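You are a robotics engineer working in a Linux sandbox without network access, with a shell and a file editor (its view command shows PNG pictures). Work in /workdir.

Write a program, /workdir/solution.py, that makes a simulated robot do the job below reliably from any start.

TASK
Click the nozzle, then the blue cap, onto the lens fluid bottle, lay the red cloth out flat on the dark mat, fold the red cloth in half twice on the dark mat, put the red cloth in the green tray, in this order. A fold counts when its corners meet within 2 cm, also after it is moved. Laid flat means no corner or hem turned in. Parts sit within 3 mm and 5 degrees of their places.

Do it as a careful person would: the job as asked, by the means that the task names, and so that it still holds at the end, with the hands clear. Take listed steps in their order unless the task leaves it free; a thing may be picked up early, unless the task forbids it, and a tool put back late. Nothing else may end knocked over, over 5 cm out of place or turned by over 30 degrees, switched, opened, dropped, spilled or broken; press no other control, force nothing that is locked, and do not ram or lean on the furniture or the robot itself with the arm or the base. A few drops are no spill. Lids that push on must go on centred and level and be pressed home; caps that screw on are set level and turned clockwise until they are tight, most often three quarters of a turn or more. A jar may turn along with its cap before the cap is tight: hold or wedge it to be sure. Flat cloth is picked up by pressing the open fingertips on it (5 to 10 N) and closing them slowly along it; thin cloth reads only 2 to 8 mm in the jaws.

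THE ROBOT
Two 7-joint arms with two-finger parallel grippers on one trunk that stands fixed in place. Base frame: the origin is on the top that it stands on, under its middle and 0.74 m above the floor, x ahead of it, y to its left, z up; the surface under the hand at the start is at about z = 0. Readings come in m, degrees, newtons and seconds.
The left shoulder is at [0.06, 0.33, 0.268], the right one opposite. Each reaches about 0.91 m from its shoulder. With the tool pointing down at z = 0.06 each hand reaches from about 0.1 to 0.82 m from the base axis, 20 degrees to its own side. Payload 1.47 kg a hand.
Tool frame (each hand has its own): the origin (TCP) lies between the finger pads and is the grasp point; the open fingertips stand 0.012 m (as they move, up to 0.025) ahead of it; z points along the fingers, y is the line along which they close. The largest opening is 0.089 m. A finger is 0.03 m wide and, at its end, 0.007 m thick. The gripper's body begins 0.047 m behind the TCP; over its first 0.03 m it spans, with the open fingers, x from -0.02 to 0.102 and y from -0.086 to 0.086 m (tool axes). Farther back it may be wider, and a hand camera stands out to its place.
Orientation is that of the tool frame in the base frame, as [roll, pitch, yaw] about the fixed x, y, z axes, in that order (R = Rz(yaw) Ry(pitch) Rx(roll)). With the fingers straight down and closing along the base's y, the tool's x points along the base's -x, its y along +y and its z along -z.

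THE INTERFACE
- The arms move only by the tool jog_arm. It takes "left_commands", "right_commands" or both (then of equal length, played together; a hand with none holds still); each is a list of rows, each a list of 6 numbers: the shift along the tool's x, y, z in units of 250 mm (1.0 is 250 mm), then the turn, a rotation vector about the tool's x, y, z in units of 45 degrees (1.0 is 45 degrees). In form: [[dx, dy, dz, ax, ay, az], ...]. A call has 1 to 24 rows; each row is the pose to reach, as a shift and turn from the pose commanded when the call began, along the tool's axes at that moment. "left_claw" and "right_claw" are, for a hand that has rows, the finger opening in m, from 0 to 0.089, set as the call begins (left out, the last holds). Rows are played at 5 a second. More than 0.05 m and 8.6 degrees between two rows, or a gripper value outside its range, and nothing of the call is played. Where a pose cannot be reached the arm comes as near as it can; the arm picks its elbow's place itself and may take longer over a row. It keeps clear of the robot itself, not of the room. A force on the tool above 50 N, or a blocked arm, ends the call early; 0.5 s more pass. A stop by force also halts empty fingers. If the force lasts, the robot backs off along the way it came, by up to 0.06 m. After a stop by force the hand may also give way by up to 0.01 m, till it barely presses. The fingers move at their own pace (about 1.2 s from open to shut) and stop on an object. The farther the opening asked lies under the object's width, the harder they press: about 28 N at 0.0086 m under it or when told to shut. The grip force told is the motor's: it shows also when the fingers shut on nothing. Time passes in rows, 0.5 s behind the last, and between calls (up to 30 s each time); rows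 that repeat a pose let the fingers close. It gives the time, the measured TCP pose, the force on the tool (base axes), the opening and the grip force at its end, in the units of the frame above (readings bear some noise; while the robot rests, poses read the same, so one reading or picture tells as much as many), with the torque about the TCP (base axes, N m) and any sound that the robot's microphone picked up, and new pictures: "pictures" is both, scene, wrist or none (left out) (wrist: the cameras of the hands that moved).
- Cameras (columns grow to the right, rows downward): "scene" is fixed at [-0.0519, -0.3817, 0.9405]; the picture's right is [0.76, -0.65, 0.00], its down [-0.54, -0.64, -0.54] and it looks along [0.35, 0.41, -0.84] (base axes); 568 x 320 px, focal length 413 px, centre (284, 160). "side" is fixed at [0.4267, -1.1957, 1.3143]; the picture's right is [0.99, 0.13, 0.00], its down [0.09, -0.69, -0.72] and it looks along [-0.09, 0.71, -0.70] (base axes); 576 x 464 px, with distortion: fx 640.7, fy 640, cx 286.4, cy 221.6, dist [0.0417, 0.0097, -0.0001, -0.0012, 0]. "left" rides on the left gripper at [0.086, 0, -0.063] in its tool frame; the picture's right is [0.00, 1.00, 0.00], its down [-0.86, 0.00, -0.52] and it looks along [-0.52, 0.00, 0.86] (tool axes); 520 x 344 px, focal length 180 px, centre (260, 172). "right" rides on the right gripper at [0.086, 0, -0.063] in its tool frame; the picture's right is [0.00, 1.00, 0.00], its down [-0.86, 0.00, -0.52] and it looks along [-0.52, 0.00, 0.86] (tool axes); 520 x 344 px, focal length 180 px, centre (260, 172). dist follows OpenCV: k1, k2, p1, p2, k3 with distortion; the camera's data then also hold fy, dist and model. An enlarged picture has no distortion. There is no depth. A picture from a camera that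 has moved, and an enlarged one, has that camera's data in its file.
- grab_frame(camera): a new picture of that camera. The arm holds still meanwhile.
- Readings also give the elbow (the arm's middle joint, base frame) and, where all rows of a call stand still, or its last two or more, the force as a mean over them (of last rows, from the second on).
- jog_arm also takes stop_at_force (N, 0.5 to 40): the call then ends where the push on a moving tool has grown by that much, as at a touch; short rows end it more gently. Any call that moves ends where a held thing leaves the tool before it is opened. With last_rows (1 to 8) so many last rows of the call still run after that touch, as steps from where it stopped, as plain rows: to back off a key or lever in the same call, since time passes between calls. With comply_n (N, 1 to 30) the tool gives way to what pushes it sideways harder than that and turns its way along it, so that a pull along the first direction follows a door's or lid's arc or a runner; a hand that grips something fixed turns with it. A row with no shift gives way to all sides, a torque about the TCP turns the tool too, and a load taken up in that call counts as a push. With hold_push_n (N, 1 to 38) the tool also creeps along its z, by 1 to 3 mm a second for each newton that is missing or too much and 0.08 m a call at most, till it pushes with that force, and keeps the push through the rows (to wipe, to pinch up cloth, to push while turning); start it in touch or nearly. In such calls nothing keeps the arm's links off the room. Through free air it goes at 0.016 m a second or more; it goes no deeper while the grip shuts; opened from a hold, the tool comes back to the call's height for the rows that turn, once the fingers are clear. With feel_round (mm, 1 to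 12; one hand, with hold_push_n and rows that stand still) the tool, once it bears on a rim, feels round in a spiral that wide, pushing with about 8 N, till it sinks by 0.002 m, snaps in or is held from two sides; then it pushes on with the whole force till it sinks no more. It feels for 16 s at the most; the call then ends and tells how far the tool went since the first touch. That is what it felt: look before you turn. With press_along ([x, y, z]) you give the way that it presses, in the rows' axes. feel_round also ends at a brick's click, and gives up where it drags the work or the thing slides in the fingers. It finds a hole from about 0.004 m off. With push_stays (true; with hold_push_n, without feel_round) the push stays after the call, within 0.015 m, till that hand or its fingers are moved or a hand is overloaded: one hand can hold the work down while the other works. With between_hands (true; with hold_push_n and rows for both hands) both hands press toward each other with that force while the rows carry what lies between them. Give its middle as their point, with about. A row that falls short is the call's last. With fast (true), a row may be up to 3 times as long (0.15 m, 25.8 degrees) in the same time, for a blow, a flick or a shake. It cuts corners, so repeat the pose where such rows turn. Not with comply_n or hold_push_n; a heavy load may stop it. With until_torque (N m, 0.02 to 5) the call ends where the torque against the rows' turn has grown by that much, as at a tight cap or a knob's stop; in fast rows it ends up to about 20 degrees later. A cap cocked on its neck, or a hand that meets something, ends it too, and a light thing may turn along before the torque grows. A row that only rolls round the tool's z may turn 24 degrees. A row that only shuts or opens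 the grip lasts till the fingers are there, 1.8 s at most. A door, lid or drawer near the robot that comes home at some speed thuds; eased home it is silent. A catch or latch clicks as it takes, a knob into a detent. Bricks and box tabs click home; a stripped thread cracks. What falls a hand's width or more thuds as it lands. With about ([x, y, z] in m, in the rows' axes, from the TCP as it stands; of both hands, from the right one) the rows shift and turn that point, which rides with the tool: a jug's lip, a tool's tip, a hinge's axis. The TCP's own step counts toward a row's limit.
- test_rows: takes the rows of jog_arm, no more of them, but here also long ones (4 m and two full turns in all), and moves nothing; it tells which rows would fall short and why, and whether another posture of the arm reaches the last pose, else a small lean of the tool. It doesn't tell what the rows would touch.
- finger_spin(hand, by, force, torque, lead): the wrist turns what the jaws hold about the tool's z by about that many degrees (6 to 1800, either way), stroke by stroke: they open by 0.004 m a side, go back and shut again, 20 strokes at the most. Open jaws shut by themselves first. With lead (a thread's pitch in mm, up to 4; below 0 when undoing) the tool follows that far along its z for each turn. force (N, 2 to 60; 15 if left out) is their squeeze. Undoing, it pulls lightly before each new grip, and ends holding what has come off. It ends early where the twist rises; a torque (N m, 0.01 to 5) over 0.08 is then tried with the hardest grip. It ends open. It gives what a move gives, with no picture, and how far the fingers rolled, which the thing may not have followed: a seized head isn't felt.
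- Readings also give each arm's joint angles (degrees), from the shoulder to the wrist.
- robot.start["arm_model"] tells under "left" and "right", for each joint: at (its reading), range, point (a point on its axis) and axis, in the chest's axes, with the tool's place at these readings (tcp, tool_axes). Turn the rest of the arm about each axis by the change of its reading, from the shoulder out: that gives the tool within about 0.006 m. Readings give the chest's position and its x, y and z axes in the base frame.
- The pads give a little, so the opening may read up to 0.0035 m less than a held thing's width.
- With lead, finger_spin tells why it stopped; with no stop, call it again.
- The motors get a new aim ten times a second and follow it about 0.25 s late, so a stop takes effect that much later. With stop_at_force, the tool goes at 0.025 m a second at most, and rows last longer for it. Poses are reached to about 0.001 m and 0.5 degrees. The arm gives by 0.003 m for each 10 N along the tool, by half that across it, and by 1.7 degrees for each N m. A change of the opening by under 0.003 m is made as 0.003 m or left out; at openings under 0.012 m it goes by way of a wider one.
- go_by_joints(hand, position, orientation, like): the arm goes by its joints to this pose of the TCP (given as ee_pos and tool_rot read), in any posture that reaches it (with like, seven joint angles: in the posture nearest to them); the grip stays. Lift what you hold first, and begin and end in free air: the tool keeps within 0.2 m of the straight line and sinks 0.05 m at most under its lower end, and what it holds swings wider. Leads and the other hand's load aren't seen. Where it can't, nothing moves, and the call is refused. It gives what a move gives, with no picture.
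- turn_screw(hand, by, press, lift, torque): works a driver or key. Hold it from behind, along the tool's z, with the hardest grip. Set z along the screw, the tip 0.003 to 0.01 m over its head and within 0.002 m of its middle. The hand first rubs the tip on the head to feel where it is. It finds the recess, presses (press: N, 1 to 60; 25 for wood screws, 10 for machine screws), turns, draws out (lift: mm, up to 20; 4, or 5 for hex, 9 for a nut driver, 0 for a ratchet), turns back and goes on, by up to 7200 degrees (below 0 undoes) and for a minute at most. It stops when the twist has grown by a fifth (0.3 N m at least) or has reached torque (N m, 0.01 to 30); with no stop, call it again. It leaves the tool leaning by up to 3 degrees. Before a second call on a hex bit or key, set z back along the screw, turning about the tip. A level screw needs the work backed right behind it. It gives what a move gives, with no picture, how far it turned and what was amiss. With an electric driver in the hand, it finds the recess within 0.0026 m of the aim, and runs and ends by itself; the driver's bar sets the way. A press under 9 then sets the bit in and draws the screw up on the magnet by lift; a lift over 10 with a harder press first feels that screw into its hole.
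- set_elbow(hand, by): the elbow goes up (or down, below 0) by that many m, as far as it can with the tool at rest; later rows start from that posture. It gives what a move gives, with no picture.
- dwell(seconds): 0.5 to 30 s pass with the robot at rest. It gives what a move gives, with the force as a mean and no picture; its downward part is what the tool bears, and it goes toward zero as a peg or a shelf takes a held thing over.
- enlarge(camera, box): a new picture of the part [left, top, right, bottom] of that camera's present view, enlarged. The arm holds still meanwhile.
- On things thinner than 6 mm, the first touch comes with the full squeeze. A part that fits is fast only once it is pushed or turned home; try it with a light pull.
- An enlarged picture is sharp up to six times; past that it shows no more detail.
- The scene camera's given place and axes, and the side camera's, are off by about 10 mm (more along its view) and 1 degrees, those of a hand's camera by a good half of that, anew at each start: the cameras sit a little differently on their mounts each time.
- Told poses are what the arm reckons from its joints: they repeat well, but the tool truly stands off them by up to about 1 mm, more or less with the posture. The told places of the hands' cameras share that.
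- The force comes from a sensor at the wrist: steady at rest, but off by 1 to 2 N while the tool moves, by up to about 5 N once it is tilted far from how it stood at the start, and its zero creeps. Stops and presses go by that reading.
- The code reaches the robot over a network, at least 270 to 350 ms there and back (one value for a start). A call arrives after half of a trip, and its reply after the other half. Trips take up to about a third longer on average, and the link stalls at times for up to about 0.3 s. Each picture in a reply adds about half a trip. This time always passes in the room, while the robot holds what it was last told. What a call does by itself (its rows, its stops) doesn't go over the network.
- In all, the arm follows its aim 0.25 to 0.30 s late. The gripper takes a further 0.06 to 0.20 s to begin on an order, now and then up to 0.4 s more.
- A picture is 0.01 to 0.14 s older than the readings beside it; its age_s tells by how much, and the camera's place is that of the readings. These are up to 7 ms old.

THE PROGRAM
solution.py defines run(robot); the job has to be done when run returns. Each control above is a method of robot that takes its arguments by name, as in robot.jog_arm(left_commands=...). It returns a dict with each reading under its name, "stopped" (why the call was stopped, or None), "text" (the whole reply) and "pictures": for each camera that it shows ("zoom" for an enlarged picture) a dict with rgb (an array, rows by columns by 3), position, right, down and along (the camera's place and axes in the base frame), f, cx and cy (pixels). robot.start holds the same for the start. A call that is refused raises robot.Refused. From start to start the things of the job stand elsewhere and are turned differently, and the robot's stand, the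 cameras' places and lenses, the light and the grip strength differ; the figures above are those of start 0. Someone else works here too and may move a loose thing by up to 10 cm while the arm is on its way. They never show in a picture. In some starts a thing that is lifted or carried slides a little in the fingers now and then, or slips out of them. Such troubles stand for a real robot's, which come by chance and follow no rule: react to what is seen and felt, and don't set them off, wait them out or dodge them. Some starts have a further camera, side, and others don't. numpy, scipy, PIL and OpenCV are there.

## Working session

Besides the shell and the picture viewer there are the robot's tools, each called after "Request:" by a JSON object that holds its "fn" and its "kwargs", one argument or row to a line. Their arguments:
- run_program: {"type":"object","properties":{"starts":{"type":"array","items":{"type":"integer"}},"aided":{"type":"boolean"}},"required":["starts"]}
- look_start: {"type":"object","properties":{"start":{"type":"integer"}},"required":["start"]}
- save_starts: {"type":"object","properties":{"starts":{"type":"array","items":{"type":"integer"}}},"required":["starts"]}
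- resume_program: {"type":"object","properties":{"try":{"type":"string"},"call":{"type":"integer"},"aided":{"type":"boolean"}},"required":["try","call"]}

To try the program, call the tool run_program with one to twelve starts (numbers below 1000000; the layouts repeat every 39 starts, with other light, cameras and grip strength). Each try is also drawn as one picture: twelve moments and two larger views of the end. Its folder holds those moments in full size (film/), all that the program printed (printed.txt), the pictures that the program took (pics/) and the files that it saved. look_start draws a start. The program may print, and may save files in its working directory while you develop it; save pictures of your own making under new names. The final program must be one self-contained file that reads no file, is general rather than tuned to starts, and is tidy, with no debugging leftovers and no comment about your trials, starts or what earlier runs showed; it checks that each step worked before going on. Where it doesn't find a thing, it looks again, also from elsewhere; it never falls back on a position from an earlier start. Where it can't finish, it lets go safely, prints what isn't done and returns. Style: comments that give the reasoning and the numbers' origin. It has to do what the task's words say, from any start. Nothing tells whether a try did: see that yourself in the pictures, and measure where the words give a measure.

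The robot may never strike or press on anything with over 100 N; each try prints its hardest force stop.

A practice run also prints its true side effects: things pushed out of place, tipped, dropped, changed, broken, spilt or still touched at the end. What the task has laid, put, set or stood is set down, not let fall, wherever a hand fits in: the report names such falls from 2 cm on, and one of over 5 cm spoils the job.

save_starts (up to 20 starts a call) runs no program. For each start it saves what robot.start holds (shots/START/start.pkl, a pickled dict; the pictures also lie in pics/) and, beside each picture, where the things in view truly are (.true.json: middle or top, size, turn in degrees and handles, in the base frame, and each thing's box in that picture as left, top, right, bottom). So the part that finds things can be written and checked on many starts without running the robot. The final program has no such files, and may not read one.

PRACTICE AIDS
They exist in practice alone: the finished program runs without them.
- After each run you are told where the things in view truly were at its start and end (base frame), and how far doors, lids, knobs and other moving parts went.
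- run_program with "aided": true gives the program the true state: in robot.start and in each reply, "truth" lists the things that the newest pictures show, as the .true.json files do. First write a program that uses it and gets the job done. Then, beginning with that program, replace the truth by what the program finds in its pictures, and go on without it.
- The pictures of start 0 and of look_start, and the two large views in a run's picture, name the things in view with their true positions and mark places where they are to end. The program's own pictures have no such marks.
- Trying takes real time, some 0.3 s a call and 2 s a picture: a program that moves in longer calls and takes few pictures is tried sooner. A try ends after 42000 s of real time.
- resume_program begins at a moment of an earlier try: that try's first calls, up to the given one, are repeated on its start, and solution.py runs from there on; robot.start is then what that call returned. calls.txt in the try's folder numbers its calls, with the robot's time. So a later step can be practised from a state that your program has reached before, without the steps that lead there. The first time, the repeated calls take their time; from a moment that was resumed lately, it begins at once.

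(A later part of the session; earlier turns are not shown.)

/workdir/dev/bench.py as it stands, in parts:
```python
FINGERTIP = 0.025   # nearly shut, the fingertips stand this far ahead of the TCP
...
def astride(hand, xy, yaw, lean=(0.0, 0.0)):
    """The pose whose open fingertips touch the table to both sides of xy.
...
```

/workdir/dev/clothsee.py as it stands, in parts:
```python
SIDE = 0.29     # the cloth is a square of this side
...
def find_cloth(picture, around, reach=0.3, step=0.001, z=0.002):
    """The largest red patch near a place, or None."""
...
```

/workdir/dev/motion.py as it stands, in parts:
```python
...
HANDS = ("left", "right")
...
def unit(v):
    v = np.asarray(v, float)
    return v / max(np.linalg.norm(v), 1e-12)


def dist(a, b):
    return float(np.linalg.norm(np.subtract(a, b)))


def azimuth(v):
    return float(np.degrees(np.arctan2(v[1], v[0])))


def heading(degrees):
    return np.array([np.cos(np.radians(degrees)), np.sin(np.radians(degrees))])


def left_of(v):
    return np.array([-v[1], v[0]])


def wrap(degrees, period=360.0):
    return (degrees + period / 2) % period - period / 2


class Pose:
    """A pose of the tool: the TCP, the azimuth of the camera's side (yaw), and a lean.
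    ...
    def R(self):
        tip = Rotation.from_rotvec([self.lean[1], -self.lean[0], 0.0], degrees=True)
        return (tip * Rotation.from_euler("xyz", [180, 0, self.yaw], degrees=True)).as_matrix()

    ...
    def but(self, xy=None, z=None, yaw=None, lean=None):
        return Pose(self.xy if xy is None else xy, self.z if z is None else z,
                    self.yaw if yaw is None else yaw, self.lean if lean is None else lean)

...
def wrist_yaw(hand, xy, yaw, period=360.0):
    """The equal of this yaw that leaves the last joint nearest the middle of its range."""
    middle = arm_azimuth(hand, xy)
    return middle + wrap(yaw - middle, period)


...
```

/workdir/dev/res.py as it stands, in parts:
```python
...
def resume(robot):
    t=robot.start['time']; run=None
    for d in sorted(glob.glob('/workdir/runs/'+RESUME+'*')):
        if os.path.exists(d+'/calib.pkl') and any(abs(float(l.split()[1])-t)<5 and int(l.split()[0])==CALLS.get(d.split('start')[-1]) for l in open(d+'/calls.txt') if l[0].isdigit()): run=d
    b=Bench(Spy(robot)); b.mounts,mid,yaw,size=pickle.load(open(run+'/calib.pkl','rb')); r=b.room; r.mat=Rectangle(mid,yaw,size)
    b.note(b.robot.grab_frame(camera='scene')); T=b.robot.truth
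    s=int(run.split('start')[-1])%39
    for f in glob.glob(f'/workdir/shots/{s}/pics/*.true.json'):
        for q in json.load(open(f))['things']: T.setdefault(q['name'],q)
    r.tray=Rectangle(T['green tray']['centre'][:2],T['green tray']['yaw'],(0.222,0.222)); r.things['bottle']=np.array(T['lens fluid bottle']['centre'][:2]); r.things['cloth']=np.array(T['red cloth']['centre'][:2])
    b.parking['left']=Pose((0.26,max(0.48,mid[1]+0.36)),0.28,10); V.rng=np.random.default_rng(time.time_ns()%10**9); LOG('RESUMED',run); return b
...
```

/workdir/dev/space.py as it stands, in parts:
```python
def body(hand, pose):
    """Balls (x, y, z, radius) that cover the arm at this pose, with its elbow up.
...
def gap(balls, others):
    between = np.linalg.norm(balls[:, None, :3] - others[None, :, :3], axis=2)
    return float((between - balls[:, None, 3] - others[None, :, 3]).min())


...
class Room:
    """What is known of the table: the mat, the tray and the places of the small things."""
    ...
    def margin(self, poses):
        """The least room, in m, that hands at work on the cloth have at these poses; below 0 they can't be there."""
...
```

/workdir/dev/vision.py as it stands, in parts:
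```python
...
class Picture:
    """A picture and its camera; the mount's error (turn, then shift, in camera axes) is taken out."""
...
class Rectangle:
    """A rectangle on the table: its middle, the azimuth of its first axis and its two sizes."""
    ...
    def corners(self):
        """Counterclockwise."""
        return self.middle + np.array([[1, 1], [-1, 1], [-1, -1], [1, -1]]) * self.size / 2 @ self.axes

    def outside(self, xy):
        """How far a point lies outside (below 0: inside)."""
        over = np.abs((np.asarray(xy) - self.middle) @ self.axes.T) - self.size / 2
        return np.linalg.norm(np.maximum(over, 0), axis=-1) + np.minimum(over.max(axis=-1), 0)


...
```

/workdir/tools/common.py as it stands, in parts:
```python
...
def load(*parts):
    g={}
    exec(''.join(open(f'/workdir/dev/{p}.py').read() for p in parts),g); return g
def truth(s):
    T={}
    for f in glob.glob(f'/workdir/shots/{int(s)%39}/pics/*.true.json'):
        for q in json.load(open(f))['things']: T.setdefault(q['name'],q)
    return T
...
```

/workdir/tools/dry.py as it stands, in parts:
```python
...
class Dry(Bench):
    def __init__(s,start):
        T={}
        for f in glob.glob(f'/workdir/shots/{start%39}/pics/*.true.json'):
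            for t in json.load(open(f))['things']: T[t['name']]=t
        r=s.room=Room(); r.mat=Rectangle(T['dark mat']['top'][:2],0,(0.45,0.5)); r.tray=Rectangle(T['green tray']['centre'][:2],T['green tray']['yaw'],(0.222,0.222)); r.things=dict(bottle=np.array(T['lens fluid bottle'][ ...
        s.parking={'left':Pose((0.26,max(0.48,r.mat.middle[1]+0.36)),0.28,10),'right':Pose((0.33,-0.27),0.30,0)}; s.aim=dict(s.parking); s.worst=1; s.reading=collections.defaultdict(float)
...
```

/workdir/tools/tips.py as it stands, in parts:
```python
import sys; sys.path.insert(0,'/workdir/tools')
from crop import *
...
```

View /workdir/views/s.png

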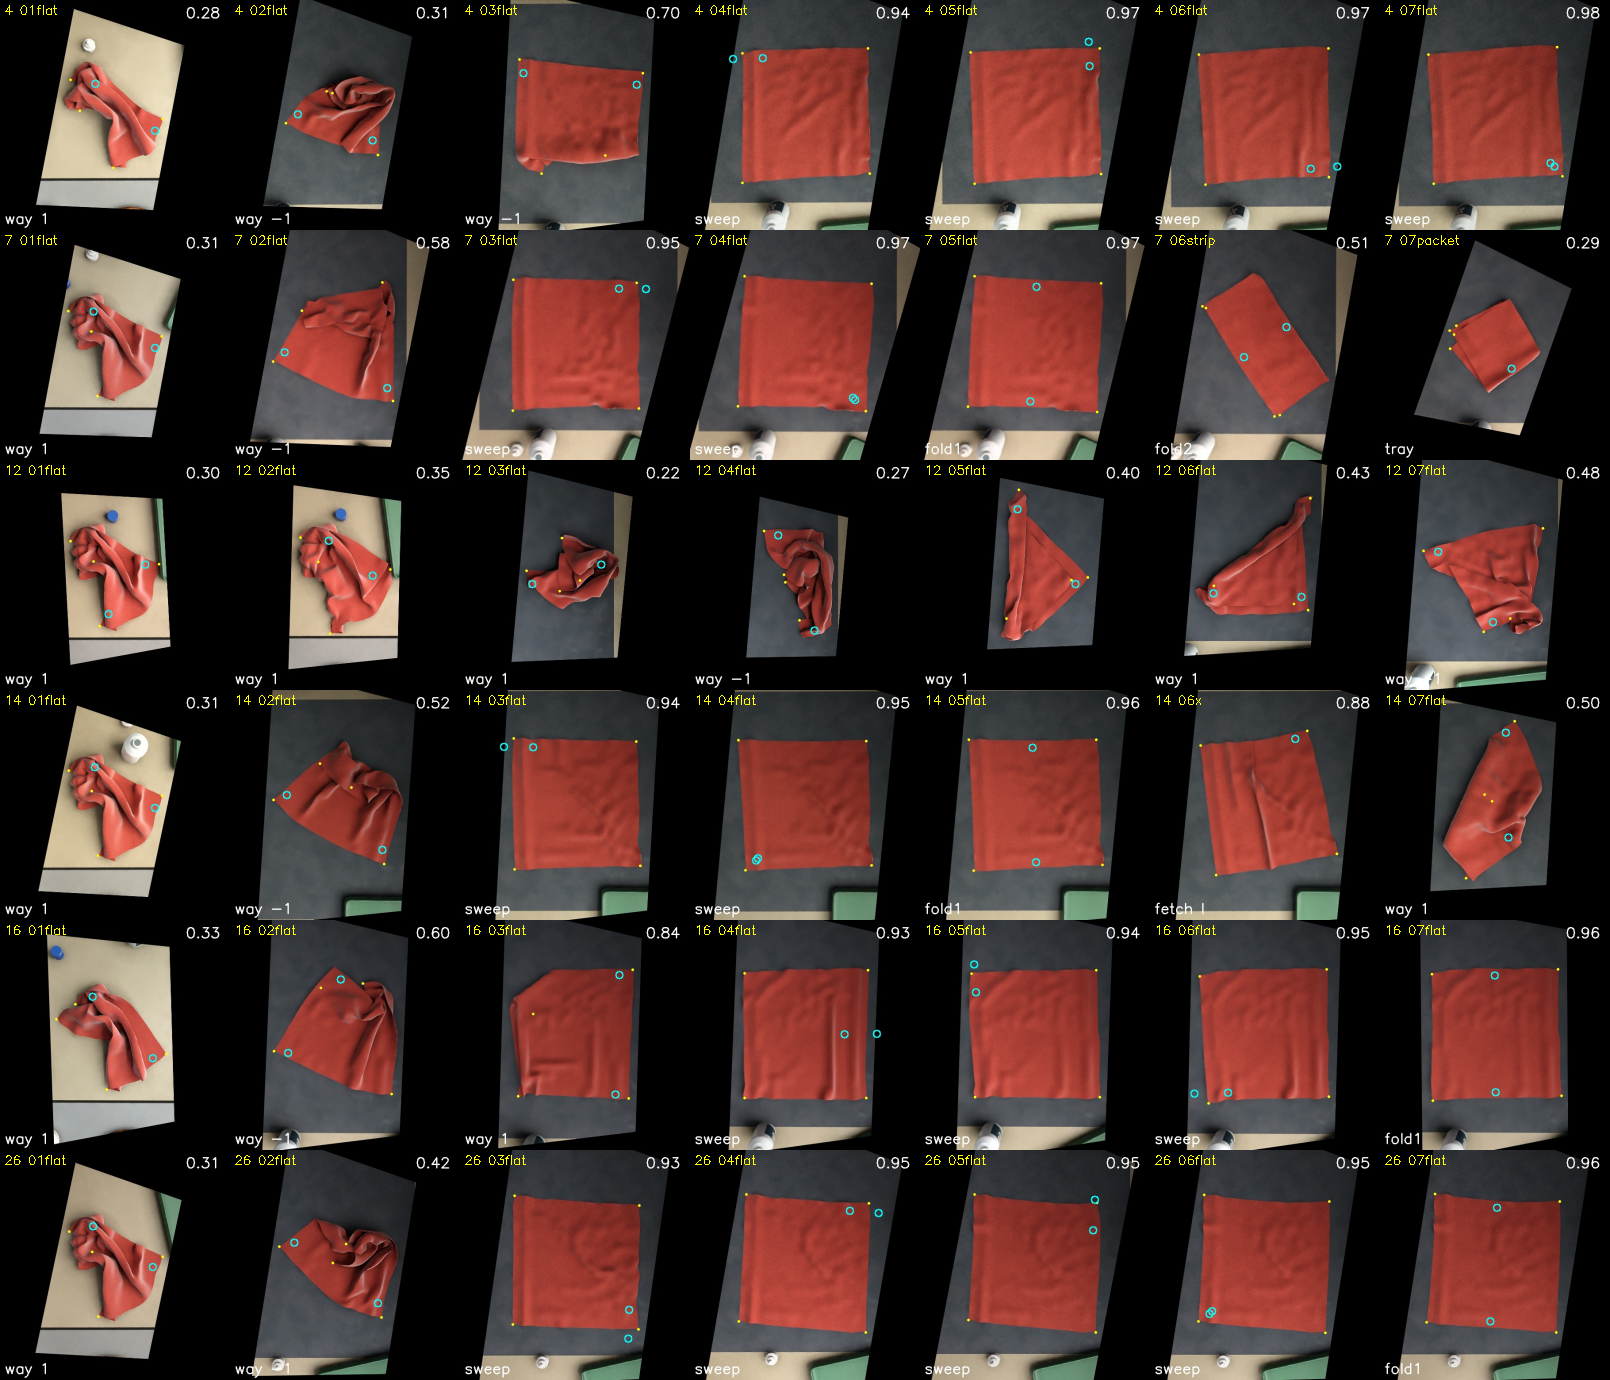

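```bash
cd /workdir && cat tools/common.py tools/dry.py dev/res.py; ls shots | wc -l; python3 - <<'E'
import sys; sys.path.insert(0,'/workdir/tools')
from common import *
for s in range(39):
    T=truth(s); m=T['dark mat']['centre'] if 'dark mat' in T else [v for k,v in T.items() if 'mat' in k][0]['centre']; t=T['green tray']; b=T['lens fluid bottle']['centre']; c=T['red cloth']
    print(s,'M',m[:2],'tray',np.round(np.subtract(t['centre'],m)[:2],2),t['yaw'],'B',b[:2],'Brel',np.round(np.subtract(b,m)[:2],2),'cloth',c['centre'][:2])
E
```

```text
import json,glob,os,pickle,sys,numpy as np,cv2
def load(*parts):
    g={}
    exec(''.join(open(f'/workdir/dev/{p}.py').read() for p in parts),g); return g
def truth(s):
    T={}
    for f in glob.glob(f'/workdir/shots/{int(s)%39}/pics/*.true.json'):
        for q in json.load(open(f))['things']: T.setdefault(q['name'],q)
    return T
def pic(f):
    d=json.load(open(f[:-4]+'.json')); d={k:(np.array(v) if isinstance(v,list) else v) for k,v in d.items()}; d['rgb']=cv2.imread(f)[:,:,::-1].copy(); return d
def surveys():
    for d in sorted(glob.glob('/workdir/runs/0[123]*')):
        if not os.path.exists(d+'/calib.pkl'): continue
        fs=[f for f in sorted(glob.glob(d+'/pics/0*_right.png')) if not os.path.basename(f).startswith('000')][:3]
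        if len(fs)==3: yield d,int(d.split('start')[-1]),pickle.load(open(d+'/calib.pkl','rb'))[:4],fs
import sys,json,glob,time,os,pickle,collections
os.chdir('/tmp'); g={}; exec(open('/workdir/solution.py').read(),g); globals().update(g)
out=[]; g['LOG']=lambda *a:out.append(' '.join(map(str,a)))
for n in ('mark','offsets','sort_corners','keep'): g[n]=lambda *a,**k:None
g['DEEP']=0.04
class Dry(Bench):
    def __init__(s,start):
        T={}
        for f in glob.glob(f'/workdir/shots/{start%39}/pics/*.true.json'):
            for t in json.load(open(f))['things']: T[t['name']]=t
        r=s.room=Room(); r.mat=Rectangle(T['dark mat']['top'][:2],0,(0.45,0.5)); r.tray=Rectangle(T['green tray']['centre'][:2],T['green tray']['yaw'],(0.222,0.222)); r.things=dict(bottle=np.array(T['lens fluid bottle']['centre'][:2]),cloth=0)
        s.parking={'left':Pose((0.26,max(0.48,r.mat.middle[1]+0.36)),0.28,10),'right':Pose((0.33,-0.27),0.30,0)}; s.aim=dict(s.parking); s.worst=1; s.reading=collections.defaultdict(float)
    def play(s,paths,claw=None,**o):
        for i in range(0,len(next(iter(paths.values()))),2):
            m=s.room.margin({**s.aim,**{h:p[i] for h,p in paths.items()}})
            if m<s.worst: s.worst=m; s.at={h:(p[i].p.round(2),round(p[i].yaw)) for h,p in paths.items()}
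        for h,p in paths.items(): s.aim[h]=p[-1]
        return True
    def go(s,h,p): s.aim[h]=p
    def touch(s,h,p,t=0): s.aim[h]=p
    def opening(s,h): return 0.002
if __name__=='__main__':
  for f in sorted(glob.glob('/workdir/runs/%s*/data.pkl'%sys.argv[1])):
    st=int(f.split('start')[1].split('/')[0]); row=[]
    for d in pickle.load(open(f,'rb')):
        if 'mid' not in d: continue
        sh=find_cloth(Picture(d['pic'],d['mount']),d['mid'],0.26); C=np.array(d['truth']['own_corners'])
        for t in sh.tips: q=np.linalg.norm(C[:,:2]-t.xy,axis=1); t.k=int(np.argmin(q)) if q.min()<0.011 else None
        b=Dry(st); fl=Flattener(b); fo=Folder(b); out.clear(); t0=time.time()
        if d['tag']=='strip': r='F2' if fo.fold_again(sh,heading(35)) is not None else 'noF2'
        elif d['tag']=='packet': r='T' if fo.to_tray(sh,heading(-60)) else 'noT'
        elif d['tag']=='flat':
            it=iter([sh]); fl.view=lambda tag:next(it)
            try: fl.lay_flat(); r='F1' if fo.fold_once(sh) is not None else 'noF1'
            except StopIteration:
                p=[l for l in out if l.startswith(('PAIR','SWEEP'))]; r=('sw' if p[-1].startswith('SW') else 'p'+''.join(x[0] for x in p[-1].split()[1:3])+('o' if 'True' in p[-1] else '')) if p else 'fetch'
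        else: continue
        row.append('%.2f:%s%s'%(d['truth']['lies_open'],r,'(%d)'%(b.worst*1000) if b.worst<-0.005 else ''))
        if b.worst<-0.02 and len(sys.argv)>2: print('    ',row[-1],b.at)
    print(st,*row)

import glob,os
def resume(robot):
    t=robot.start['time']; run=None
    for d in sorted(glob.glob('/workdir/runs/'+RESUME+'*')):
        if os.path.exists(d+'/calib.pkl') and any(abs(float(l.split()[1])-t)<5 and int(l.split()[0])==CALLS.get(d.split('start')[-1]) for l in open(d+'/calls.txt') if l[0].isdigit()): run=d
    b=Bench(Spy(robot)); b.mounts,mid,yaw,size=pickle.load(open(run+'/calib.pkl','rb')); r=b.room; r.mat=Rectangle(mid,yaw,size)
    b.note(b.robot.grab_frame(camera='scene')); T=b.robot.truth
    s=int(run.split('start')[-1])%39
    for f in glob.glob(f'/workdir/shots/{s}/pics/*.true.json'):
        for q in json.load(open(f))['things']: T.setdefault(q['name'],q)
    r.tray=Rectangle(T['green tray']['centre'][:2],T['green tray']['yaw'],(0.222,0.222)); r.things['bottle']=np.array(T['lens fluid bottle']['centre'][:2]); r.things['cloth']=np.array(T['red cloth']['centre'][:2])
    b.parking['left']=Pose((0.26,max(0.48,mid[1]+0.36)),0.28,10); V.rng=np.random.default_rng(time.time_ns()%10**9); LOG('RESUMED',run); return b
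def own(w,tag,hands=HANDS,zoom=True):
    b=w.bench
    for h in hands:
        pic=b.picture(h)
        DATA.append(dict(tag=tag,n=COUNT[0],pic=pic.data,mount=b.mounts[h],truth=b.robot.truth['red cloth'],hand=h,aim={k:(p.p,p.yaw,p.lean) for k,p in b.aim.items()}))
        im=b.robot.enlarge(camera=h,box=[160,170,360,302])['pictures']['zoom']['rgb'] if zoom else pic.rgb
        SHOT[0]+=1; cv2.imwrite(f'o_{SHOT[0]:02d}{tag}_{h[0]}.jpg',im[:,:,::-1])
SHOT=[0]
40Traceback (most recent call last):
  File "<stdin>", line 4, in <module>
KeyError: 'centre'
```

```bash
cd /workdir && python3 - <<'E'
import sys; sys.path.insert(0,'/workdir/tools')
from common import *
for s in range(39):
    T=truth(s); m=T['dark mat']['top']; t=T['green tray']; b=T['lens fluid bottle']['centre']; c=T['red cloth']
    print(s,'M',m[:2],'tray',np.round(np.subtract(t['centre'][:2],m[:2]),2),t['yaw'],'B',b[:2],'Brel',np.round(np.subtract(b[:2],m[:2]),2),'c3',c['own_corners'][3][:2],'c2',c['own_corners'][2][:2])
E
```

```text
0 M [0.405, 0.23] tray [ 0.15 -0.3 ] -73.0 B [0.31, -0.103] Brel [-0.1  -0.33] c3 [0.428, -0.242] c2 [0.283, -0.377]
1 M [0.355, 0.23] tray [ 0.14 -0.4 ] -78.0 B [0.261, -0.082] Brel [-0.09 -0.31] c3 [0.312, -0.322] c2 [0.185, -0.386]
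2 M [0.405, 0.13] tray [ 0.16 -0.39] -82.0 B [0.338, -0.168] Brel [-0.07 -0.3 ] c3 [0.382, -0.324] c2 [0.272, -0.481]
3 M [0.405, 0.18] tray [ 0.2  -0.38] -91.0 B [0.364, -0.093] Brel [-0.04 -0.27] c3 [0.346, -0.272] c2 [0.249, -0.437]
4 M [0.405, 0.18] tray [ 0.14 -0.39] -85.0 B [0.334, -0.086] Brel [-0.07 -0.27] c3 [0.379, -0.32] c2 [0.268, -0.43]
5 M [0.405, 0.18] tray [ 0.12 -0.27] -84.0 B [0.129, 0.038] Brel [-0.28 -0.14] c3 [0.384, -0.327] c2 [0.275, -0.408]
6 M [0.405, 0.08] tray [ 0.19 -0.28] -88.0 B [0.087, -0.083] Brel [-0.32 -0.16] c3 [0.395, -0.456] c2 [0.267, -0.542]
7 M [0.355, 0.18] tray [ 0.17 -0.4 ] -115.0 B [0.282, -0.086] Brel [-0.07 -0.27] c3 [0.378, -0.292] c2 [0.233, -0.427]
8 M [0.405, 0.18] tray [ 0.14 -0.3 ] -74.0 B [0.139, -0.046] Brel [-0.27 -0.23] c3 [0.428, -0.292] c2 [0.283, -0.427]
9 M [0.405, 0.18] tray [ 0.18 -0.28] -70.0 B [0.299, -0.079] Brel [-0.11 -0.26] c3 [0.383, -0.36] c2 [0.261, -0.441]
10 M [0.355, 0.23] tray [ 0.17 -0.37] -94.0 B [0.244, -0.098] Brel [-0.11 -0.33] c3 [0.372, -0.255] c2 [0.229, -0.37]
11 M [0.405, 0.23] tray [ 0.17 -0.33] -89.0 B [0.405, -0.056] Brel [ 0.   -0.29] c3 [0.428, -0.242] c2 [0.283, -0.377]
12 M [0.355, 0.23] tray [ 0.12 -0.39] -85.0 B [0.277, -0.048] Brel [-0.08 -0.28] c3 [0.367, -0.237] c2 [0.233, -0.377]
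13 M [0.355, 0.23] tray [ 0.19 -0.32] -80.0 B [0.074, -0.145] Brel [-0.28 -0.38] c3 [0.378, -0.242] c2 [0.233, -0.377]
14 M [0.405, 0.18] tray [ 0.16 -0.31] -91.0 B [0.359, -0.193] Brel [-0.05 -0.37] c3 [0.428, -0.292] c2 [0.283, -0.427]
15 M [0.355, 0.13] tray [ 0.12 -0.3 ] -106.0 B [0.134, -0.22] Brel [-0.22 -0.35] c3 [0.378, -0.342] c2 [0.233, -0.477]
16 M [0.405, 0.23] tray [ 0.17 -0.37] -63.0 B [0.319, -0.033] Brel [-0.09 -0.26] c3 [0.39, -0.297] c2 [0.256, -0.378]
17 M [0.355, 0.23] tray [ 0.15 -0.33] -64.0 B [0.287, -0.046] Brel [-0.07 -0.28] c3 [0.337, -0.26] c2 [0.199, -0.38]
18 M [0.405, 0.18] tray [ 0.14 -0.35] -80.0 B [0.341, -0.112] Brel [-0.06 -0.29] c3 [0.428, -0.292] c2 [0.283, -0.427]
19 M [0.405, 0.18] tray [ 0.16 -0.36] -67.0 B [0.21, -0.084] Brel [-0.2  -0.26] c3 [0.416, -0.324] c2 [0.268, -0.424]
20 M [0.355, 0.23] tray [ 0.14 -0.33] -78.0 B [0.197, -0.103] Brel [-0.16 -0.33] c3 [0.378, -0.242] c2 [0.233, -0.377]
21 M [0.405, 0.18] tray [ 0.14 -0.34] -110.0 B [0.028, -0.099] Brel [-0.38 -0.28] c3 [0.366, -0.292] c2 [0.254, -0.434]
22 M [0.405, 0.23] tray [ 0.11 -0.28] -93.0 B [0.323, -0.135] Brel [-0.08 -0.36] c3 [0.386, -0.28] c2 [0.259, -0.371]
23 M [0.405, 0.08] tray [ 0.12 -0.43] -90.0 B [0.256, -0.204] Brel [-0.15 -0.28] c3 [0.416, -0.387] c2 [0.283, -0.527]
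24 M [0.355, 0.23] tray [ 0.16 -0.31] -56.0 B [0.247, -0.057] Brel [-0.11 -0.29] c3 [0.378, -0.242] c2 [0.233, -0.377]
25 M [0.355, 0.23] tray [ 0.16 -0.35] -70.0 B [0.306, -0.036] Brel [-0.05 -0.27] c3 [0.339, -0.263] c2 [0.21, -0.346]
26 M [0.405, 0.18] tray [ 0.13 -0.36] -77.0 B [0.131, -0.023] Brel [-0.27 -0.2 ] c3 [0.428, -0.292] c2 [0.283, -0.427]
27 M [0.355, 0.23] tray [ 0.14 -0.34] -69.0 B [0.23, -0.03] Brel [-0.12 -0.26] c3 [0.336, -0.31] c2 [0.229, -0.391]
28 M [0.355, 0.23] tray [ 0.17 -0.4 ] -95.0 B [0.222, -0.048] Brel [-0.13 -0.28] c3 [0.378, -0.242] c2 [0.233, -0.377]
29 M [0.405, 0.08] tray [ 0.13 -0.3 ] -111.0 B [0.087, -0.147] Brel [-0.32 -0.23] c3 [0.413, -0.415] c2 [0.256, -0.542]
30 M [0.405, 0.13] tray [ 0.04 -0.28] -100.0 B [0.123, -0.231] Brel [-0.28 -0.36] c3 [0.262, -0.361] c2 [0.264, -0.483]
31 M [0.405, 0.18] tray [ 0.14 -0.33] -98.0 B [0.098, 0.026] Brel [-0.31 -0.15] c3 [0.322, -0.288] c2 [0.251, -0.443]
32 M [0.405, 0.18] tray [ 0.13 -0.34] -99.0 B [0.325, -0.105] Brel [-0.08 -0.28] c3 [0.428, -0.292] c2 [0.283, -0.427]
33 M [0.405, 0.18] tray [ 0.17 -0.27] -107.0 B [0.121, -0.115] Brel [-0.28 -0.3 ] c3 [0.428, -0.292] c2 [0.283, -0.427]
34 M [0.355, 0.23] tray [ 0.15 -0.28] -110.0 B [0.283, -0.112] Brel [-0.07 -0.34] c3 [0.31, -0.227] c2 [0.228, -0.393]
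35 M [0.405, 0.23] tray [ 0.17 -0.33] -72.0 B [0.37, -0.113] Brel [-0.04 -0.34] c3 [0.376, -0.234] c2 [0.256, -0.396]
36 M [0.405, 0.18] tray [ 0.17 -0.4 ] -87.0 B [0.385, -0.124] Brel [-0.02 -0.3 ] c3 [0.416, -0.336] c2 [0.276, -0.434]
37 M [0.405, 0.23] tray [ 0.19 -0.35] -83.0 B [0.319, -0.064] Brel [-0.09 -0.29] c3 [0.428, -0.242] c2 [0.283, -0.377]
38 M [0.405, 0.23] tray [ 0.18 -0.32] -80.0 B [0.168, -0.115] Brel [-0.24 -0.34] c3 [0.428, -0.242] c2 [0.283, -0.377]
```

```bash
cd /workdir && cat > /tmp/f1.py <<'E'
import sys,time; sys.path.insert(0,'/workdir/tools')
from common import *
g=load('motion','vision','space','clothsee','things','bench','cloth'); g['LOG']=lambda *a:0; globals().update(g)
def room_of(s):
    T=truth(s); r=Room(); r.mat=Rectangle(T['dark mat']['top'][:2],0,(0.44,0.49)); r.tray=Rectangle(T['green tray']['centre'][:2],T['green tray']['yaw'],(0.222,0.222)); r.things=dict(bottle=np.array(T['lens fluid bottle']['centre'][:2])); return r
def tipped(poses,way,tilt,h):
    out={}
    for hand,p in poses.items():
        tip=p.p+FINGERTIP*p.R[:,2]; q=p.but(lean=p.lean-way*tilt); t=np.array([*tip[:2],h])-FINGERTIP*q.R[:,2]; out[hand]=q.but(xy=t,z=t[2])
    return out
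if __name__=='__main__':
  tilt=float(sys.argv[1])
  for s in (0,1,3,6,7,11,12,15,16,17,23,25,30,35):
    r=room_of(s); row=[]
    tc=r.tray.corners(); rim=np.linspace(tc,np.roll(tc,1,axis=0),12).reshape(-1,2); rim=np.c_[rim,np.full((len(rim),2),0.011)]
    for ridge in (10,25,40,55,70,90):
        way=heading(ridge-90); ac=heading(ridge); best=None; n=0
        for middle in r.mat.middle+np.mgrid[-0.10:0.14:0.03,-0.15:0.12:0.03].reshape(2,-1).T:
            if r.mat.outside(Rectangle(middle,ridge,(SIDE/2,SIDE/2)).corners()).max()>-0.015 or r.mat.outside(middle-way*0.16)>0: continue
            end=middle+way*SIDE/4; e=end-way*0.015
            P={'left':astride('left',e+ac*0.058,ridge,-ac*10),'right':astride('right',e-ac*0.057,ridge+180,ac*4)} 
            P={'left':Pose(e+ac*0.06,0.025,wrist_yaw('left',e,ridge),-ac*10),'right':Pose(e-ac*0.058,0.025,wrist_yaw('right',e,ridge+180),ac*4)}
            Q=tipped(P,way,tilt,0.014)
            m=min(r.margin(Q),*(gap(body(h,Q[h])[1:9],rim) for h in HANDS))
            if m>0.003:
                n+=1; c=abs(wrap(azimuth(r.tray.middle-middle)-ridge+90))
                if best is None or dist(middle,r.tray.middle)<best[0]: best=(dist(middle,r.tray.middle),c)
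        row.append('%d:%d%s'%(ridge,n,' d%.2f t%d'%best if best else ''))
    print(s,' | '.join(row))
E
python3 /tmp/f1.py 40; python3 /tmp/f1.py 25
```

```text
0 10:20 d0.32 t20 | 25:27 d0.31 t12 | 40:24 d0.35 t5 | 55:0 | 70:7 d0.31 t32 | 90:3 d0.29 t48
1 10:31 d0.35 t5 | 25:28 d0.36 t4 | 40:26 d0.40 t17 | 55:0 | 70:4 d0.33 t36 | 90:7 d0.31 t53
3 10:25 d0.38 t12 | 25:23 d0.42 t0 | 40:18 d0.46 t0 | 55:0 | 70:9 d0.40 t39 | 90:6 d0.33 t44
6 10:24 d0.32 t43 | 25:26 d0.33 t5 | 40:5 d0.45 t0 | 55:1 d0.32 t1 | 70:12 d0.32 t31 | 90:9 d0.32 t44
7 10:24 d0.39 t8 | 25:20 d0.43 t4 | 40:21 d0.44 t15 | 55:0 | 70:8 d0.35 t32 | 90:9 d0.33 t49
11 10:23 d0.33 t11 | 25:28 d0.34 t1 | 40:24 d0.39 t4 | 55:0 | 70:6 d0.35 t39 | 90:3 d0.32 t49
12 10:25 d0.36 t0 | 25:22 d0.40 t10 | 40:23 d0.38 t20 | 55:0 | 70:4 d0.31 t39 | 90:7 d0.28 t56
15 10:18 d0.31 t36 | 25:19 d0.30 t1 | 40:21 d0.33 t4 | 55:0 | 70:7 d0.30 t43 | 90:10 d0.29 t55
16 10:19 d0.36 t8 | 25:20 d0.40 t3 | 40:20 d0.43 t11 | 55:0 | 70:9 d0.33 t30 | 90:5 d0.30 t47
17 10:25 d0.32 t8 | 25:22 d0.35 t3 | 40:22 d0.37 t13 | 55:0 | 70:3 d0.31 t31 | 90:6 d0.28 t47
23 10:21 d0.42 t8 | 25:22 d0.42 t6 | 40:5 d0.53 t15 | 55:5 d0.35 t26 | 70:15 d0.35 t41 | 90:12 d0.32 t59
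25 10:25 d0.34 t8 | 25:21 d0.38 t3 | 40:22 d0.39 t14 | 55:0 | 70:2 d0.36 t35 | 90:7 d0.29 t45
30 10:9 d0.26 t22 | 25:12 d0.31 t1 | 40:9 d0.36 t21 | 55:0 | 70:12 d0.18 t42 | 90:6 d0.23 t69
35 10:28 d0.31 t18 | 25:33 d0.31 t3 | 40:26 d0.36 t7 | 55:0 | 70:8 d0.32 t29 | 90:4 d0.30 t45
0 10:29 d0.24 t14 | 25:41 d0.24 t0 | 40:28 d0.33 t1 | 55:0 | 70:15 d0.26 t24 | 90:15 d0.23 t55
1 10:33 d0.32 t7 | 25:39 d0.29 t6 | 40:36 d0.37 t15 | 55:0 | 70:11 d0.32 t40 | 90:23 d0.27 t63
3 10:26 d0.35 t14 | 25:32 d0.38 t2 | 40:19 d0.46 t0 | 55:0 | 70:17 d0.36 t41 | 90:24 d0.29 t52
6 10:40 d0.26 t31 | 25:37 d0.30 t16 | 40:7 d0.43 t2 | 55:10 d0.26 t4 | 70:25 d0.26 t19 | 90:28 d0.26 t30
7 10:26 d0.39 t8 | 25:29 d0.39 t6 | 40:27 d0.44 t15 | 55:0 | 70:13 d0.33 t36 | 90:28 d0.29 t58
11 10:23 d0.30 t13 | 25:36 d0.31 t3 | 40:29 d0.36 t8 | 55:0 | 70:11 d0.31 t41 | 90:14 d0.26 t54
12 10:26 d0.33 t1 | 25:32 d0.33 t13 | 40:31 d0.38 t20 | 55:0 | 70:10 d0.30 t44 | 90:23 d0.26 t67
15 10:37 d0.22 t9 | 25:43 d0.23 t1 | 40:24 d0.31 t6 | 55:0 | 70:18 d0.24 t27 | 90:25 d0.18 t55
16 10:16 d0.36 t8 | 25:26 d0.36 t6 | 40:23 d0.43 t11 | 55:0 | 70:16 d0.31 t35 | 90:18 d0.27 t56
17 10:26 d0.30 t15 | 25:31 d0.32 t6 | 40:30 d0.35 t18 | 55:0 | 70:9 d0.26 t32 | 90:22 d0.24 t48
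23 10:33 d0.35 t7 | 25:31 d0.39 t5 | 40:7 d0.51 t13 | 55:9 d0.33 t31 | 70:25 d0.33 t46 | 90:33 d0.29 t69
25 10:23 d0.34 t8 | 25:29 d0.37 t2 | 40:30 d0.38 t18 | 55:0 | 70:6 d0.33 t44 | 90:23 d0.25 t55
30 10:28 d0.23 t10 | 25:35 d0.22 t5 | 40:12 d0.31 t13 | 55:2 d0.17 t37 | 70:20 d0.17 t52 | 90:22 d0.13 t80
35 10:33 d0.24 t18 | 25:44 d0.27 t0 | 40:30 d0.34 t11 | 55:0 | 70:16 d0.28 t30 | 90:18 d0.24 t51
```

```bash
cd /workdir && cp dev/fold.py dev/fold_v2.py && cp dev/flatten.py dev/flatten_v2.py && cp dev/cloth.py dev/cloth_v2.py && grep -n "LOOK\|STAGE" runs/034_start4/log.txt | cut -c1-120 && sed -n 1,3p runs/034_start4/calls.txt && grep -A22 "^FOLD2" runs/034_start4/log.txt | cut -c1-330
```

```text
14:LOOK 1 flat call 18 t 35.2 area 0.280 open 0.28 top 0.053 sides [251. 157. 251. 157.] miss [26. 12. 52. 30.] d [73, 1
41:LOOK 2 flat call 41 t 89.2 area 0.338 open 0.31 top 0.05 sides [221. 173. 221. 173.] miss [16. 74. 15. 20.] d [28, 11
65:LOOK 3 flat call 62 t 136.6 area 0.742 open 0.7 top 0.027 sides [287. 254. 273. 195.] miss [ 2.  4. 19.  6.] d [205, 
89:LOOK 4 flat call 83 t 184.2 area 0.999 open 0.94 top 0.011 sides [277. 298. 295. 287.] miss [1. 5. 5. 5.] d [284, 293
104:LOOK 5 flat call 97 t 213.2 area 1.015 open 0.97 top 0.01 sides [286. 296. 292. 289.] miss [3. 1. 4. 4.] d [292, 297
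119:LOOK 6 flat call 111 t 237.5 area 1.014 open 0.97 top 0.01 sides [291. 293. 284. 294.] miss [6. 1. 1. 2.] d [293, 29
134:LOOK 7 flat call 125 t 264.8 area 1.025 open 0.98 top 0.007 sides [287. 290. 294. 297.] miss [ 6.  0. -1.  3.] d [29
151:LOOK 8 flat call 139 t 288.9 area 1.043 open 0.99 top 0.006 sides [289. 296. 296. 298.] miss [ 5.  2. -0.  4.] d [29
154:STAGE flat 8
189:LOOK 9 strip call 169 t 348.0 area 0.533 open 0.51 top 0.011 sides [148. 300. 149. 298.] miss [1. 2. 2. 0.] d [5, 29
190:STAGE fold1
229:LOOK 10 packet call 201 t 412.2 area 0.279 open 0.27 top 0.017 sides [157. 154. 148. 151.] miss [ 2. 11.  1. -0.] d 
230:STAGE fold2 spread 20
253:LOOK 11 tray call 223 t 453.0 area 0.276 open 0.27 top 0.023 sides [154. 162. 146. 146.] miss [ 3. 10.  4. -0.] d [1
254:STAGE tray True spread 15 traymoved 0.000
1 3.1 s go_by_joints
2 6.5 s go_by_joints
3 6.8 s grab_frame
FOLD2 room 0.009 lean [array([-6., -5.]), array([2., 1.])] ridge 36 width 0.148
OFF before 2 e [147.0, 149.0, -149.0, -145.0] u [-75.0, -79.0, -71.0, -70.0]
PICK op2 0.069
PICK draw2 0.038
  #170 go_by_joints t351.0 real750 {'hand': 'left'} | l n0 [0.4794, 0.225, 0.1999] F[-0.4, 0.2, 0.0] w0.0887 g0.0 J[11, -1, 0, 122, 6, 65, 44] 
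  #171 go_by_joints t355.3 real752 {'hand': 'right'} | r n0 [0.3326, 0.1182, 0.1999] F[0.3, 0.0, 0.3] w0.0887 g0.1 J[41, 11, 19, 109, -5, 59, -154] 
  #172 jog_arm t357.1 real754 {'left_claw': 0.069, 'right_claw': 0.069} | l n5 [0.4548, 0.2066, 0.0501] F[-0.5, 0.5, -0.1] w0.0688 g0.0 J[13, 11, 2, 136, 9, 39, 44] | r n5 [0.3573, 0.136, 0.0501] F[0.7, -0.1, 0.3] w0.0688 g0.1 J[44, 29, 14, 110, -12, 40, -150] 
  #173 jog_arm t359.6 real757 {'stop_at_force': 3} | l n10 [0.4557, 0.2068, 0.0217] F[-0.3, 0.1, 1.0] w0.0688 g0.4 J[12, 15, 3, 136, 10, 34, 43] stopped in row 8 (left hand): the force on the tool changed by as much as was asked; the commanded pose now lies on the row's line, as far along as the tool got
  #174 jog_arm t362.1 real763 {'stop_at_force': 3} | r n10 [0.3574, 0.1357, 0.0211] F[0.7, -0.1, 1.2] w0.0692 g0.4 J[45, 32, 14, 111, -14, 36, -149] stopped in row 9 (right hand): the force on the tool changed by as much as was asked; the commanded pose now lies on the row's line, as far along as the tool got
  #175 jog_arm t363.6 real767 {'hold_push_n': 7.0} | l n3 [0.4567, 0.2064, 0.0214] F[-2.0, 0.5, 8.7] w0.0695 g2.3 J[13, 16, 3, 136, 9, 34, 43] | r n3 [0.3578, 0.1369, 0.0209] F[-0.3, -1.1, 6.7] w0.0695 g1.4 J[45, 33, 14, 110, -14, 36, -149] 
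  #176 jog_arm t364.8 real773 {'hold_push_n': 7.0, 'left_claw': 0.059500000000000004, 'right_claw': 0.059500000000000004} | l n2 [0.4565, 0.2073, 0.0238] F[-1.0, 0.7, 10.9] w0.0593 g3.2 J[12, 15, 3, 136, 10, 34, 43] | r n2 [0.3584, 0.1374, 0.023] F[1.1, 0.5, 8.6] w0.0604 g2.5 J[45, 33, 14, 110, -14, 37, -149] 
  #177 jog_arm t366.1 real779 {'hold_push_n': 7.0, 'left_claw': 0.05, 'right_claw': 0.05} | l n2 [0.4557, 0.2077, 0.0254] F[0.0, 0.7, 9.9] w0.05 g2.5 J[12, 15, 3, 136, 10, 35, 43] | r n2 [0.357, 0.1363, 0.025] F[1.0, -0.1, 10.5] w0.0488 g2.4 J[44, 32, 14, 111, -13, 37, -149] 
  #178 jog_arm t367.3 real786 {'hold_push_n': 7.0, 'left_claw': 0.04050000000000001, 'right_claw': 0.04050000000000001} | l n2 [0.4551, 0.2077, 0.0267] F[-0.4, 0.7, 10.1] w0.0405 g1.3 J[12, 15, 3, 136, 10, 35, 43] | r n2 [0.3565, 0.1355, 0.0262] F[1.1, 1.4, 8.1] w0.0395 g1.1 J[44, 32, 14, 111, -14, 37, -149] 
  #179 jog_arm t368.6 real793 {'hold_push_n': 7.0, 'left_claw': 0.031000000000000007, 'right_claw': 0.031000000000000007} | l n2 [0.4542, 0.2078, 0.0277] F[-0.2, 2.1, 8.5] w0.0312 g1.2 J[12, 14, 3, 136, 10, 35, 43] | r n2 [0.3563, 0.1355, 0.0268] F[-0.2, 0.3, 9.2] w0.0296 g1.1 J[44, 32, 14, 111, -13, 37, -150] 
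PICK lift 0.006
  #180 jog_arm t369.8 real797 {} | l n2 [0.4529, 0.2071, 0.0296] F[-0.1, 0.4, -0.1] w0.0304 g0.1 J[12, 14, 3, 136, 10, 36, 43] | r n2 [0.3553, 0.133, 0.0273] F[0.5, 0.2, 0.7] w0.0296 g0.1 J[44, 32, 14, 111, -13, 38, -149] 
  #181 jog_arm t375.7 real821 {'left_claw': 0.0, 'right_claw': 0.0} | l n1 [0.4529, 0.2071, 0.0294] F[-0.3, 0.3, 0.2] w0.0036 g7.8 J[12, 14, 3, 136, 10, 36, 43] | r n1 [0.3552, 0.133, 0.0275] F[0.3, 0.2, 0.2] w0.0036 g28.2 J[44, 32, 14, 111, -13, 38, -150] 
  #182 jog_arm t376.9 real826 {} | l n2 [0.4525, 0.2072, 0.0494] F[-0.4, 0.2, -0.3] w0.0036 g7.3 J[12, 11, 3, 136, 10, 39, 43] | r n2 [0.3554, 0.1328, 0.0468] F[0.3, 0.1, 0.1] w0.0036 g27.9 J[43, 29, 15, 111, -12, 40, -150] 
PINCH [('left', 0.0036, 7.3), ('right', 0.0036, 27.9)]
  #183 jog_arm t378.6 real834 {} | l n4 [0.455, 0.2074, 0.0852] F[-0.2, 0.3, 0.1] w0.0036 g7.3 J[12, 6, 2, 134, 9, 45, 44] | r n4 [0.3572, 0.1356, 0.0854] F[0.5, 0.2, 0.0] w0.0036 g27.8 J[42, 26, 17, 110, -11, 45, -151] 
OFF tent 2 e [85.0, 85.0, -89.0, -87.0] u [-77.0, -79.0, -74.0, -74.0] z [1.0, 2.0, 2.0, 1.0] top 0.089 spread 174
  #186 jog_arm t384.1 real857 {} | l n19 [0.3817, 0.2939, 0.1897] F[-0.7, 0.2, 0.1] w0.0036 g7.5 J[8, -21, -4, 143, 3, 65, 28] | r n19 [0.2711, 0.2391, 0.1902] F[0.9, 0.2, -0.1] w0.0036 g27.8 J[52, 22, 20, 98, -6, 51, -132] 
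OFF hung 2 e [2.0, 3.0, -9.0, -3.0] u [-72.0, -78.0, -70.0, -72.0] z [47.0, 47.0, 50.0, 48.0] top 0.194 spread 14
```

```bash
cd /workdir && cat > /tmp/h1.py <<'E'
import sys,time; sys.path.insert(0,'/workdir/tools')
from common import *
g=load('motion','vision','space','clothsee'); globals().update(g)
def run_of(sh,tip,way):
    n=len(sh.line); pts=sh.line[(tip.index+way*np.arange(150))%n]-tip.xy
    for k in range(10,150):
        if np.abs(pts[:k]@left_of(unit(pts[k]))).max()>0.008: break
    return np.linalg.norm(pts[k])
ims=[]
for f in sorted(glob.glob('/workdir/runs/03[34]*/data.pkl'))+sorted(glob.glob('/workdir/runs/02[23]*/data.pkl')):
    d=pickle.load(open(f,'rb'))[0]
    if 'mid' not in d: continue
    sh=find_cloth(Picture(d['pic'],d['mount']),d['mid'],0.26); C=np.array(d['truth']['own_corners']); o=[]
    for t in sorted(sh.tips,key=lambda t:-t.chance)[:3]:
        q=np.linalg.norm(C[:,:2]-t.xy,axis=1); k=int(np.argmin(q)) if q.min()<0.011 else None
        o.append('%s c%.2f a%d runs %.2f %.2f'%(k,t.chance,t.angle,run_of(sh,t,1),run_of(sh,t,-1)))
    print(f.split('/')[3],' | '.join(o))
E
python3 /tmp/h1.py
```

```text
033_start0 3 c0.86 a95 runs 0.16 0.12 | None c0.53 a89 runs 0.06 0.11 | 2 c0.40 a89 runs 0.04 0.06
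033_start10 3 c0.85 a92 runs 0.12 0.13 | 0 c0.53 a87 runs 0.03 0.05 | None c0.42 a116 runs 0.04 0.08
033_start11 3 c0.84 a95 runs 0.16 0.12 | None c0.57 a88 runs 0.06 0.09 | 2 c0.40 a87 runs 0.04 0.07
033_start12 None c0.57 a85 runs 0.06 0.08 | 3 c0.47 a98 runs 0.14 0.12 | 2 c0.39 a86 runs 0.04 0.06
033_start13 3 c0.83 a95 runs 0.16 0.12 | None c0.55 a87 runs 0.06 0.10 | 2 c0.43 a88 runs 0.04 0.07
033_start14 3 c0.82 a95 runs 0.16 0.12 | None c0.50 a89 runs 0.06 0.08 | 2 c0.40 a89 runs 0.04 0.08
033_start15 3 c0.80 a95 runs 0.16 0.12 | None c0.54 a89 runs 0.06 0.07 | 2 c0.40 a87 runs 0.04 0.06
033_start16 3 c0.84 a94 runs 0.17 0.07 | 1 c0.58 a84 runs 0.08 0.06 | 2 c0.54 a105 runs 0.03 0.11
033_start4 3 c0.85 a94 runs 0.13 0.09 | 2 c0.66 a102 runs 0.04 0.10 | None c0.41 a96 runs 0.09 0.04
033_start6 3 c0.84 a94 runs 0.15 0.14 | None c0.58 a88 runs 0.05 0.05 | None c0.57 a101 runs 0.03 0.05
033_start7 3 c0.78 a96 runs 0.16 0.12 | None c0.52 a85 runs 0.06 0.09 | 2 c0.38 a86 runs 0.04 0.06
033_start9 3 c0.83 a95 runs 0.17 0.08 | 2 c0.63 a105 runs 0.03 0.15 | 1 c0.39 a75 runs 0.09 0.07
034_start0 3 c0.86 a95 runs 0.16 0.12 | None c0.50 a91 runs 0.06 0.08 | 2 c0.38 a89 runs 0.04 0.07
034_start11 3 c0.85 a94 runs 0.16 0.12 | None c0.51 a92 runs 0.06 0.08 | 2 c0.38 a86 runs 0.04 0.06
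034_start12 None c0.56 a87 runs 0.06 0.09 | 3 c0.47 a97 runs 0.14 0.12 | 2 c0.41 a86 runs 0.04 0.06
034_start14 3 c0.84 a95 runs 0.16 0.12 | None c0.51 a91 runs 0.06 0.08 | 2 c0.41 a88 runs 0.04 0.07
034_start16 3 c0.83 a95 runs 0.16 0.07 | 1 c0.61 a85 runs 0.08 0.05 | 2 c0.51 a106 runs 0.03 0.11
034_start19 3 c0.84 a90 runs 0.21 0.09 | 2 c0.66 a97 runs 0.04 0.11 | None c0.32 a104 runs 0.07 0.03
034_start2 3 c0.82 a89 runs 0.05 0.07 | None c0.59 a84 runs 0.06 0.07 | 2 c0.51 a104 runs 0.03 0.11
034_start22 3 c0.84 a94 runs 0.18 0.10 | None c0.41 a93 runs 0.06 0.07 | 2 c0.35 a104 runs 0.03 0.09
034_start26 3 c0.75 a95 runs 0.16 0.12 | None c0.50 a84 runs 0.06 0.09 | 2 c0.40 a89 runs 0.04 0.07
034_start4 3 c0.87 a92 runs 0.13 0.09 | 2 c0.65 a101 runs 0.04 0.10 | None c0.42 a99 runs 0.09 0.04
034_start7 3 c0.78 a96 runs 0.16 0.12 | None c0.53 a85 runs 0.06 0.08 | 2 c0.38 a86 runs 0.04 0.06
034_start9 3 c0.82 a95 runs 0.17 0.08 | 2 c0.55 a106 runs 0.03 0.15 | 1 c0.41 a75 runs 0.09 0.07
022_start0 3 c0.85 a96 runs 0.16 0.12 | None c0.47 a92 runs 0.06 0.08 | 2 c0.40 a87 runs 0.04 0.06
022_start1 3 c0.82 a99 runs 0.15 0.09 | 1 c0.71 a86 runs 0.11 0.04 | 2 c0.47 a109 runs 0.03 0.13
022_start13 3 c0.82 a95 runs 0.16 0.12 | None c0.49 a92 runs 0.06 0.11 | None c0.35 a118 runs 0.11 0.03
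022_start19 3 c0.85 a90 runs 0.21 0.09 | 2 c0.67 a97 runs 0.04 0.11 | None c0.35 a101 runs 0.07 0.03
022_start2 3 c0.84 a88 runs 0.05 0.07 | None c0.59 a82 runs 0.06 0.07 | 2 c0.50 a104 runs 0.03 0.11
022_start22 3 c0.85 a94 runs 0.18 0.10 | None c0.44 a93 runs 0.05 0.07 | 2 c0.40 a99 runs 0.04 0.09
022_start23 None c0.51 a86 runs 0.06 0.09 | 3 c0.45 a99 runs 0.14 0.12 | None c0.38 a89 runs 0.07 0.05
022_start26 3 c0.74 a94 runs 0.16 0.12 | None c0.42 a97 runs 0.06 0.08 | 2 c0.41 a88 runs 0.04 0.07
022_start3 3 c0.63 a94 runs 0.05 0.14 | 1 c0.62 a75 runs 0.08 0.06 | 2 c0.29 a106 runs 0.04 0.06
022_start30 None c0.36 a111 runs 0.05 0.11 | None c0.30 a99 runs 0.07 0.07 | None c0.26 a104 runs 0.15 0.05
022_start5 3 c0.81 a95 runs 0.13 0.06 | None c0.44 a88 runs 0.07 0.17 | 2 c0.28 a111 runs 0.04 0.10
022_start8 3 c0.81 a94 runs 0.16 0.12 | None c0.49 a90 runs 0.06 0.07 | 2 c0.37 a86 runs 0.04 0.06
023_start118 3 c0.78 a99 runs 0.15 0.09 | 1 c0.73 a87 runs 0.11 0.04 | 2 c0.43 a108 runs 0.03 0.12
023_start122 3 c0.81 a95 runs 0.13 0.06 | None c0.39 a89 runs 0.07 0.16 | 2 c0.34 a106 runs 0.04 0.07
023_start157 3 c0.74 a100 runs 0.15 0.09 | 1 c0.71 a86 runs 0.11 0.04 | 2 c0.50 a105 runs 0.03 0.12
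023_start161 3 c0.80 a94 runs 0.13 0.06 | None c0.47 a88 runs 0.07 0.17 | None c0.24 a134 runs 0.06 0.04
023_start40 3 c0.78 a99 runs 0.14 0.09 | 1 c0.67 a86 runs 0.11 0.04 | 2 c0.49 a107 runs 0.03 0.12
023_start41 3 c0.86 a88 runs 0.05 0.07 | None c0.54 a83 runs 0.06 0.07 | 2 c0.49 a106 runs 0.03 0.11
023_start42 1 c0.61 a75 runs 0.09 0.07 | 3 c0.60 a95 runs 0.05 0.14 | 2 c0.30 a105 runs 0.04 0.07
023_start44 3 c0.86 a94 runs 0.13 0.06 | None c0.42 a85 runs 0.07 0.17 | 2 c0.34 a108 runs 0.04 0.09
023_start47 3 c0.86 a95 runs 0.16 0.12 | None c0.56 a87 runs 0.06 0.08 | None c0.46 a116 runs 0.11 0.04
023_start65 3 c0.75 a95 runs 0.16 0.12 | None c0.51 a91 runs 0.06 0.08 | 2 c0.41 a88 runs 0.04 0.07
023_start79 3 c0.76 a99 runs 0.14 0.09 | 1 c0.71 a87 runs 0.11 0.04 | 2 c0.46 a106 runs 0.03 0.12
023_start83 3 c0.80 a95 runs 0.13 0.06 | None c0.42 a87 runs 0.07 0.17 | None c0.36 a115 runs 0.06 0.04
```

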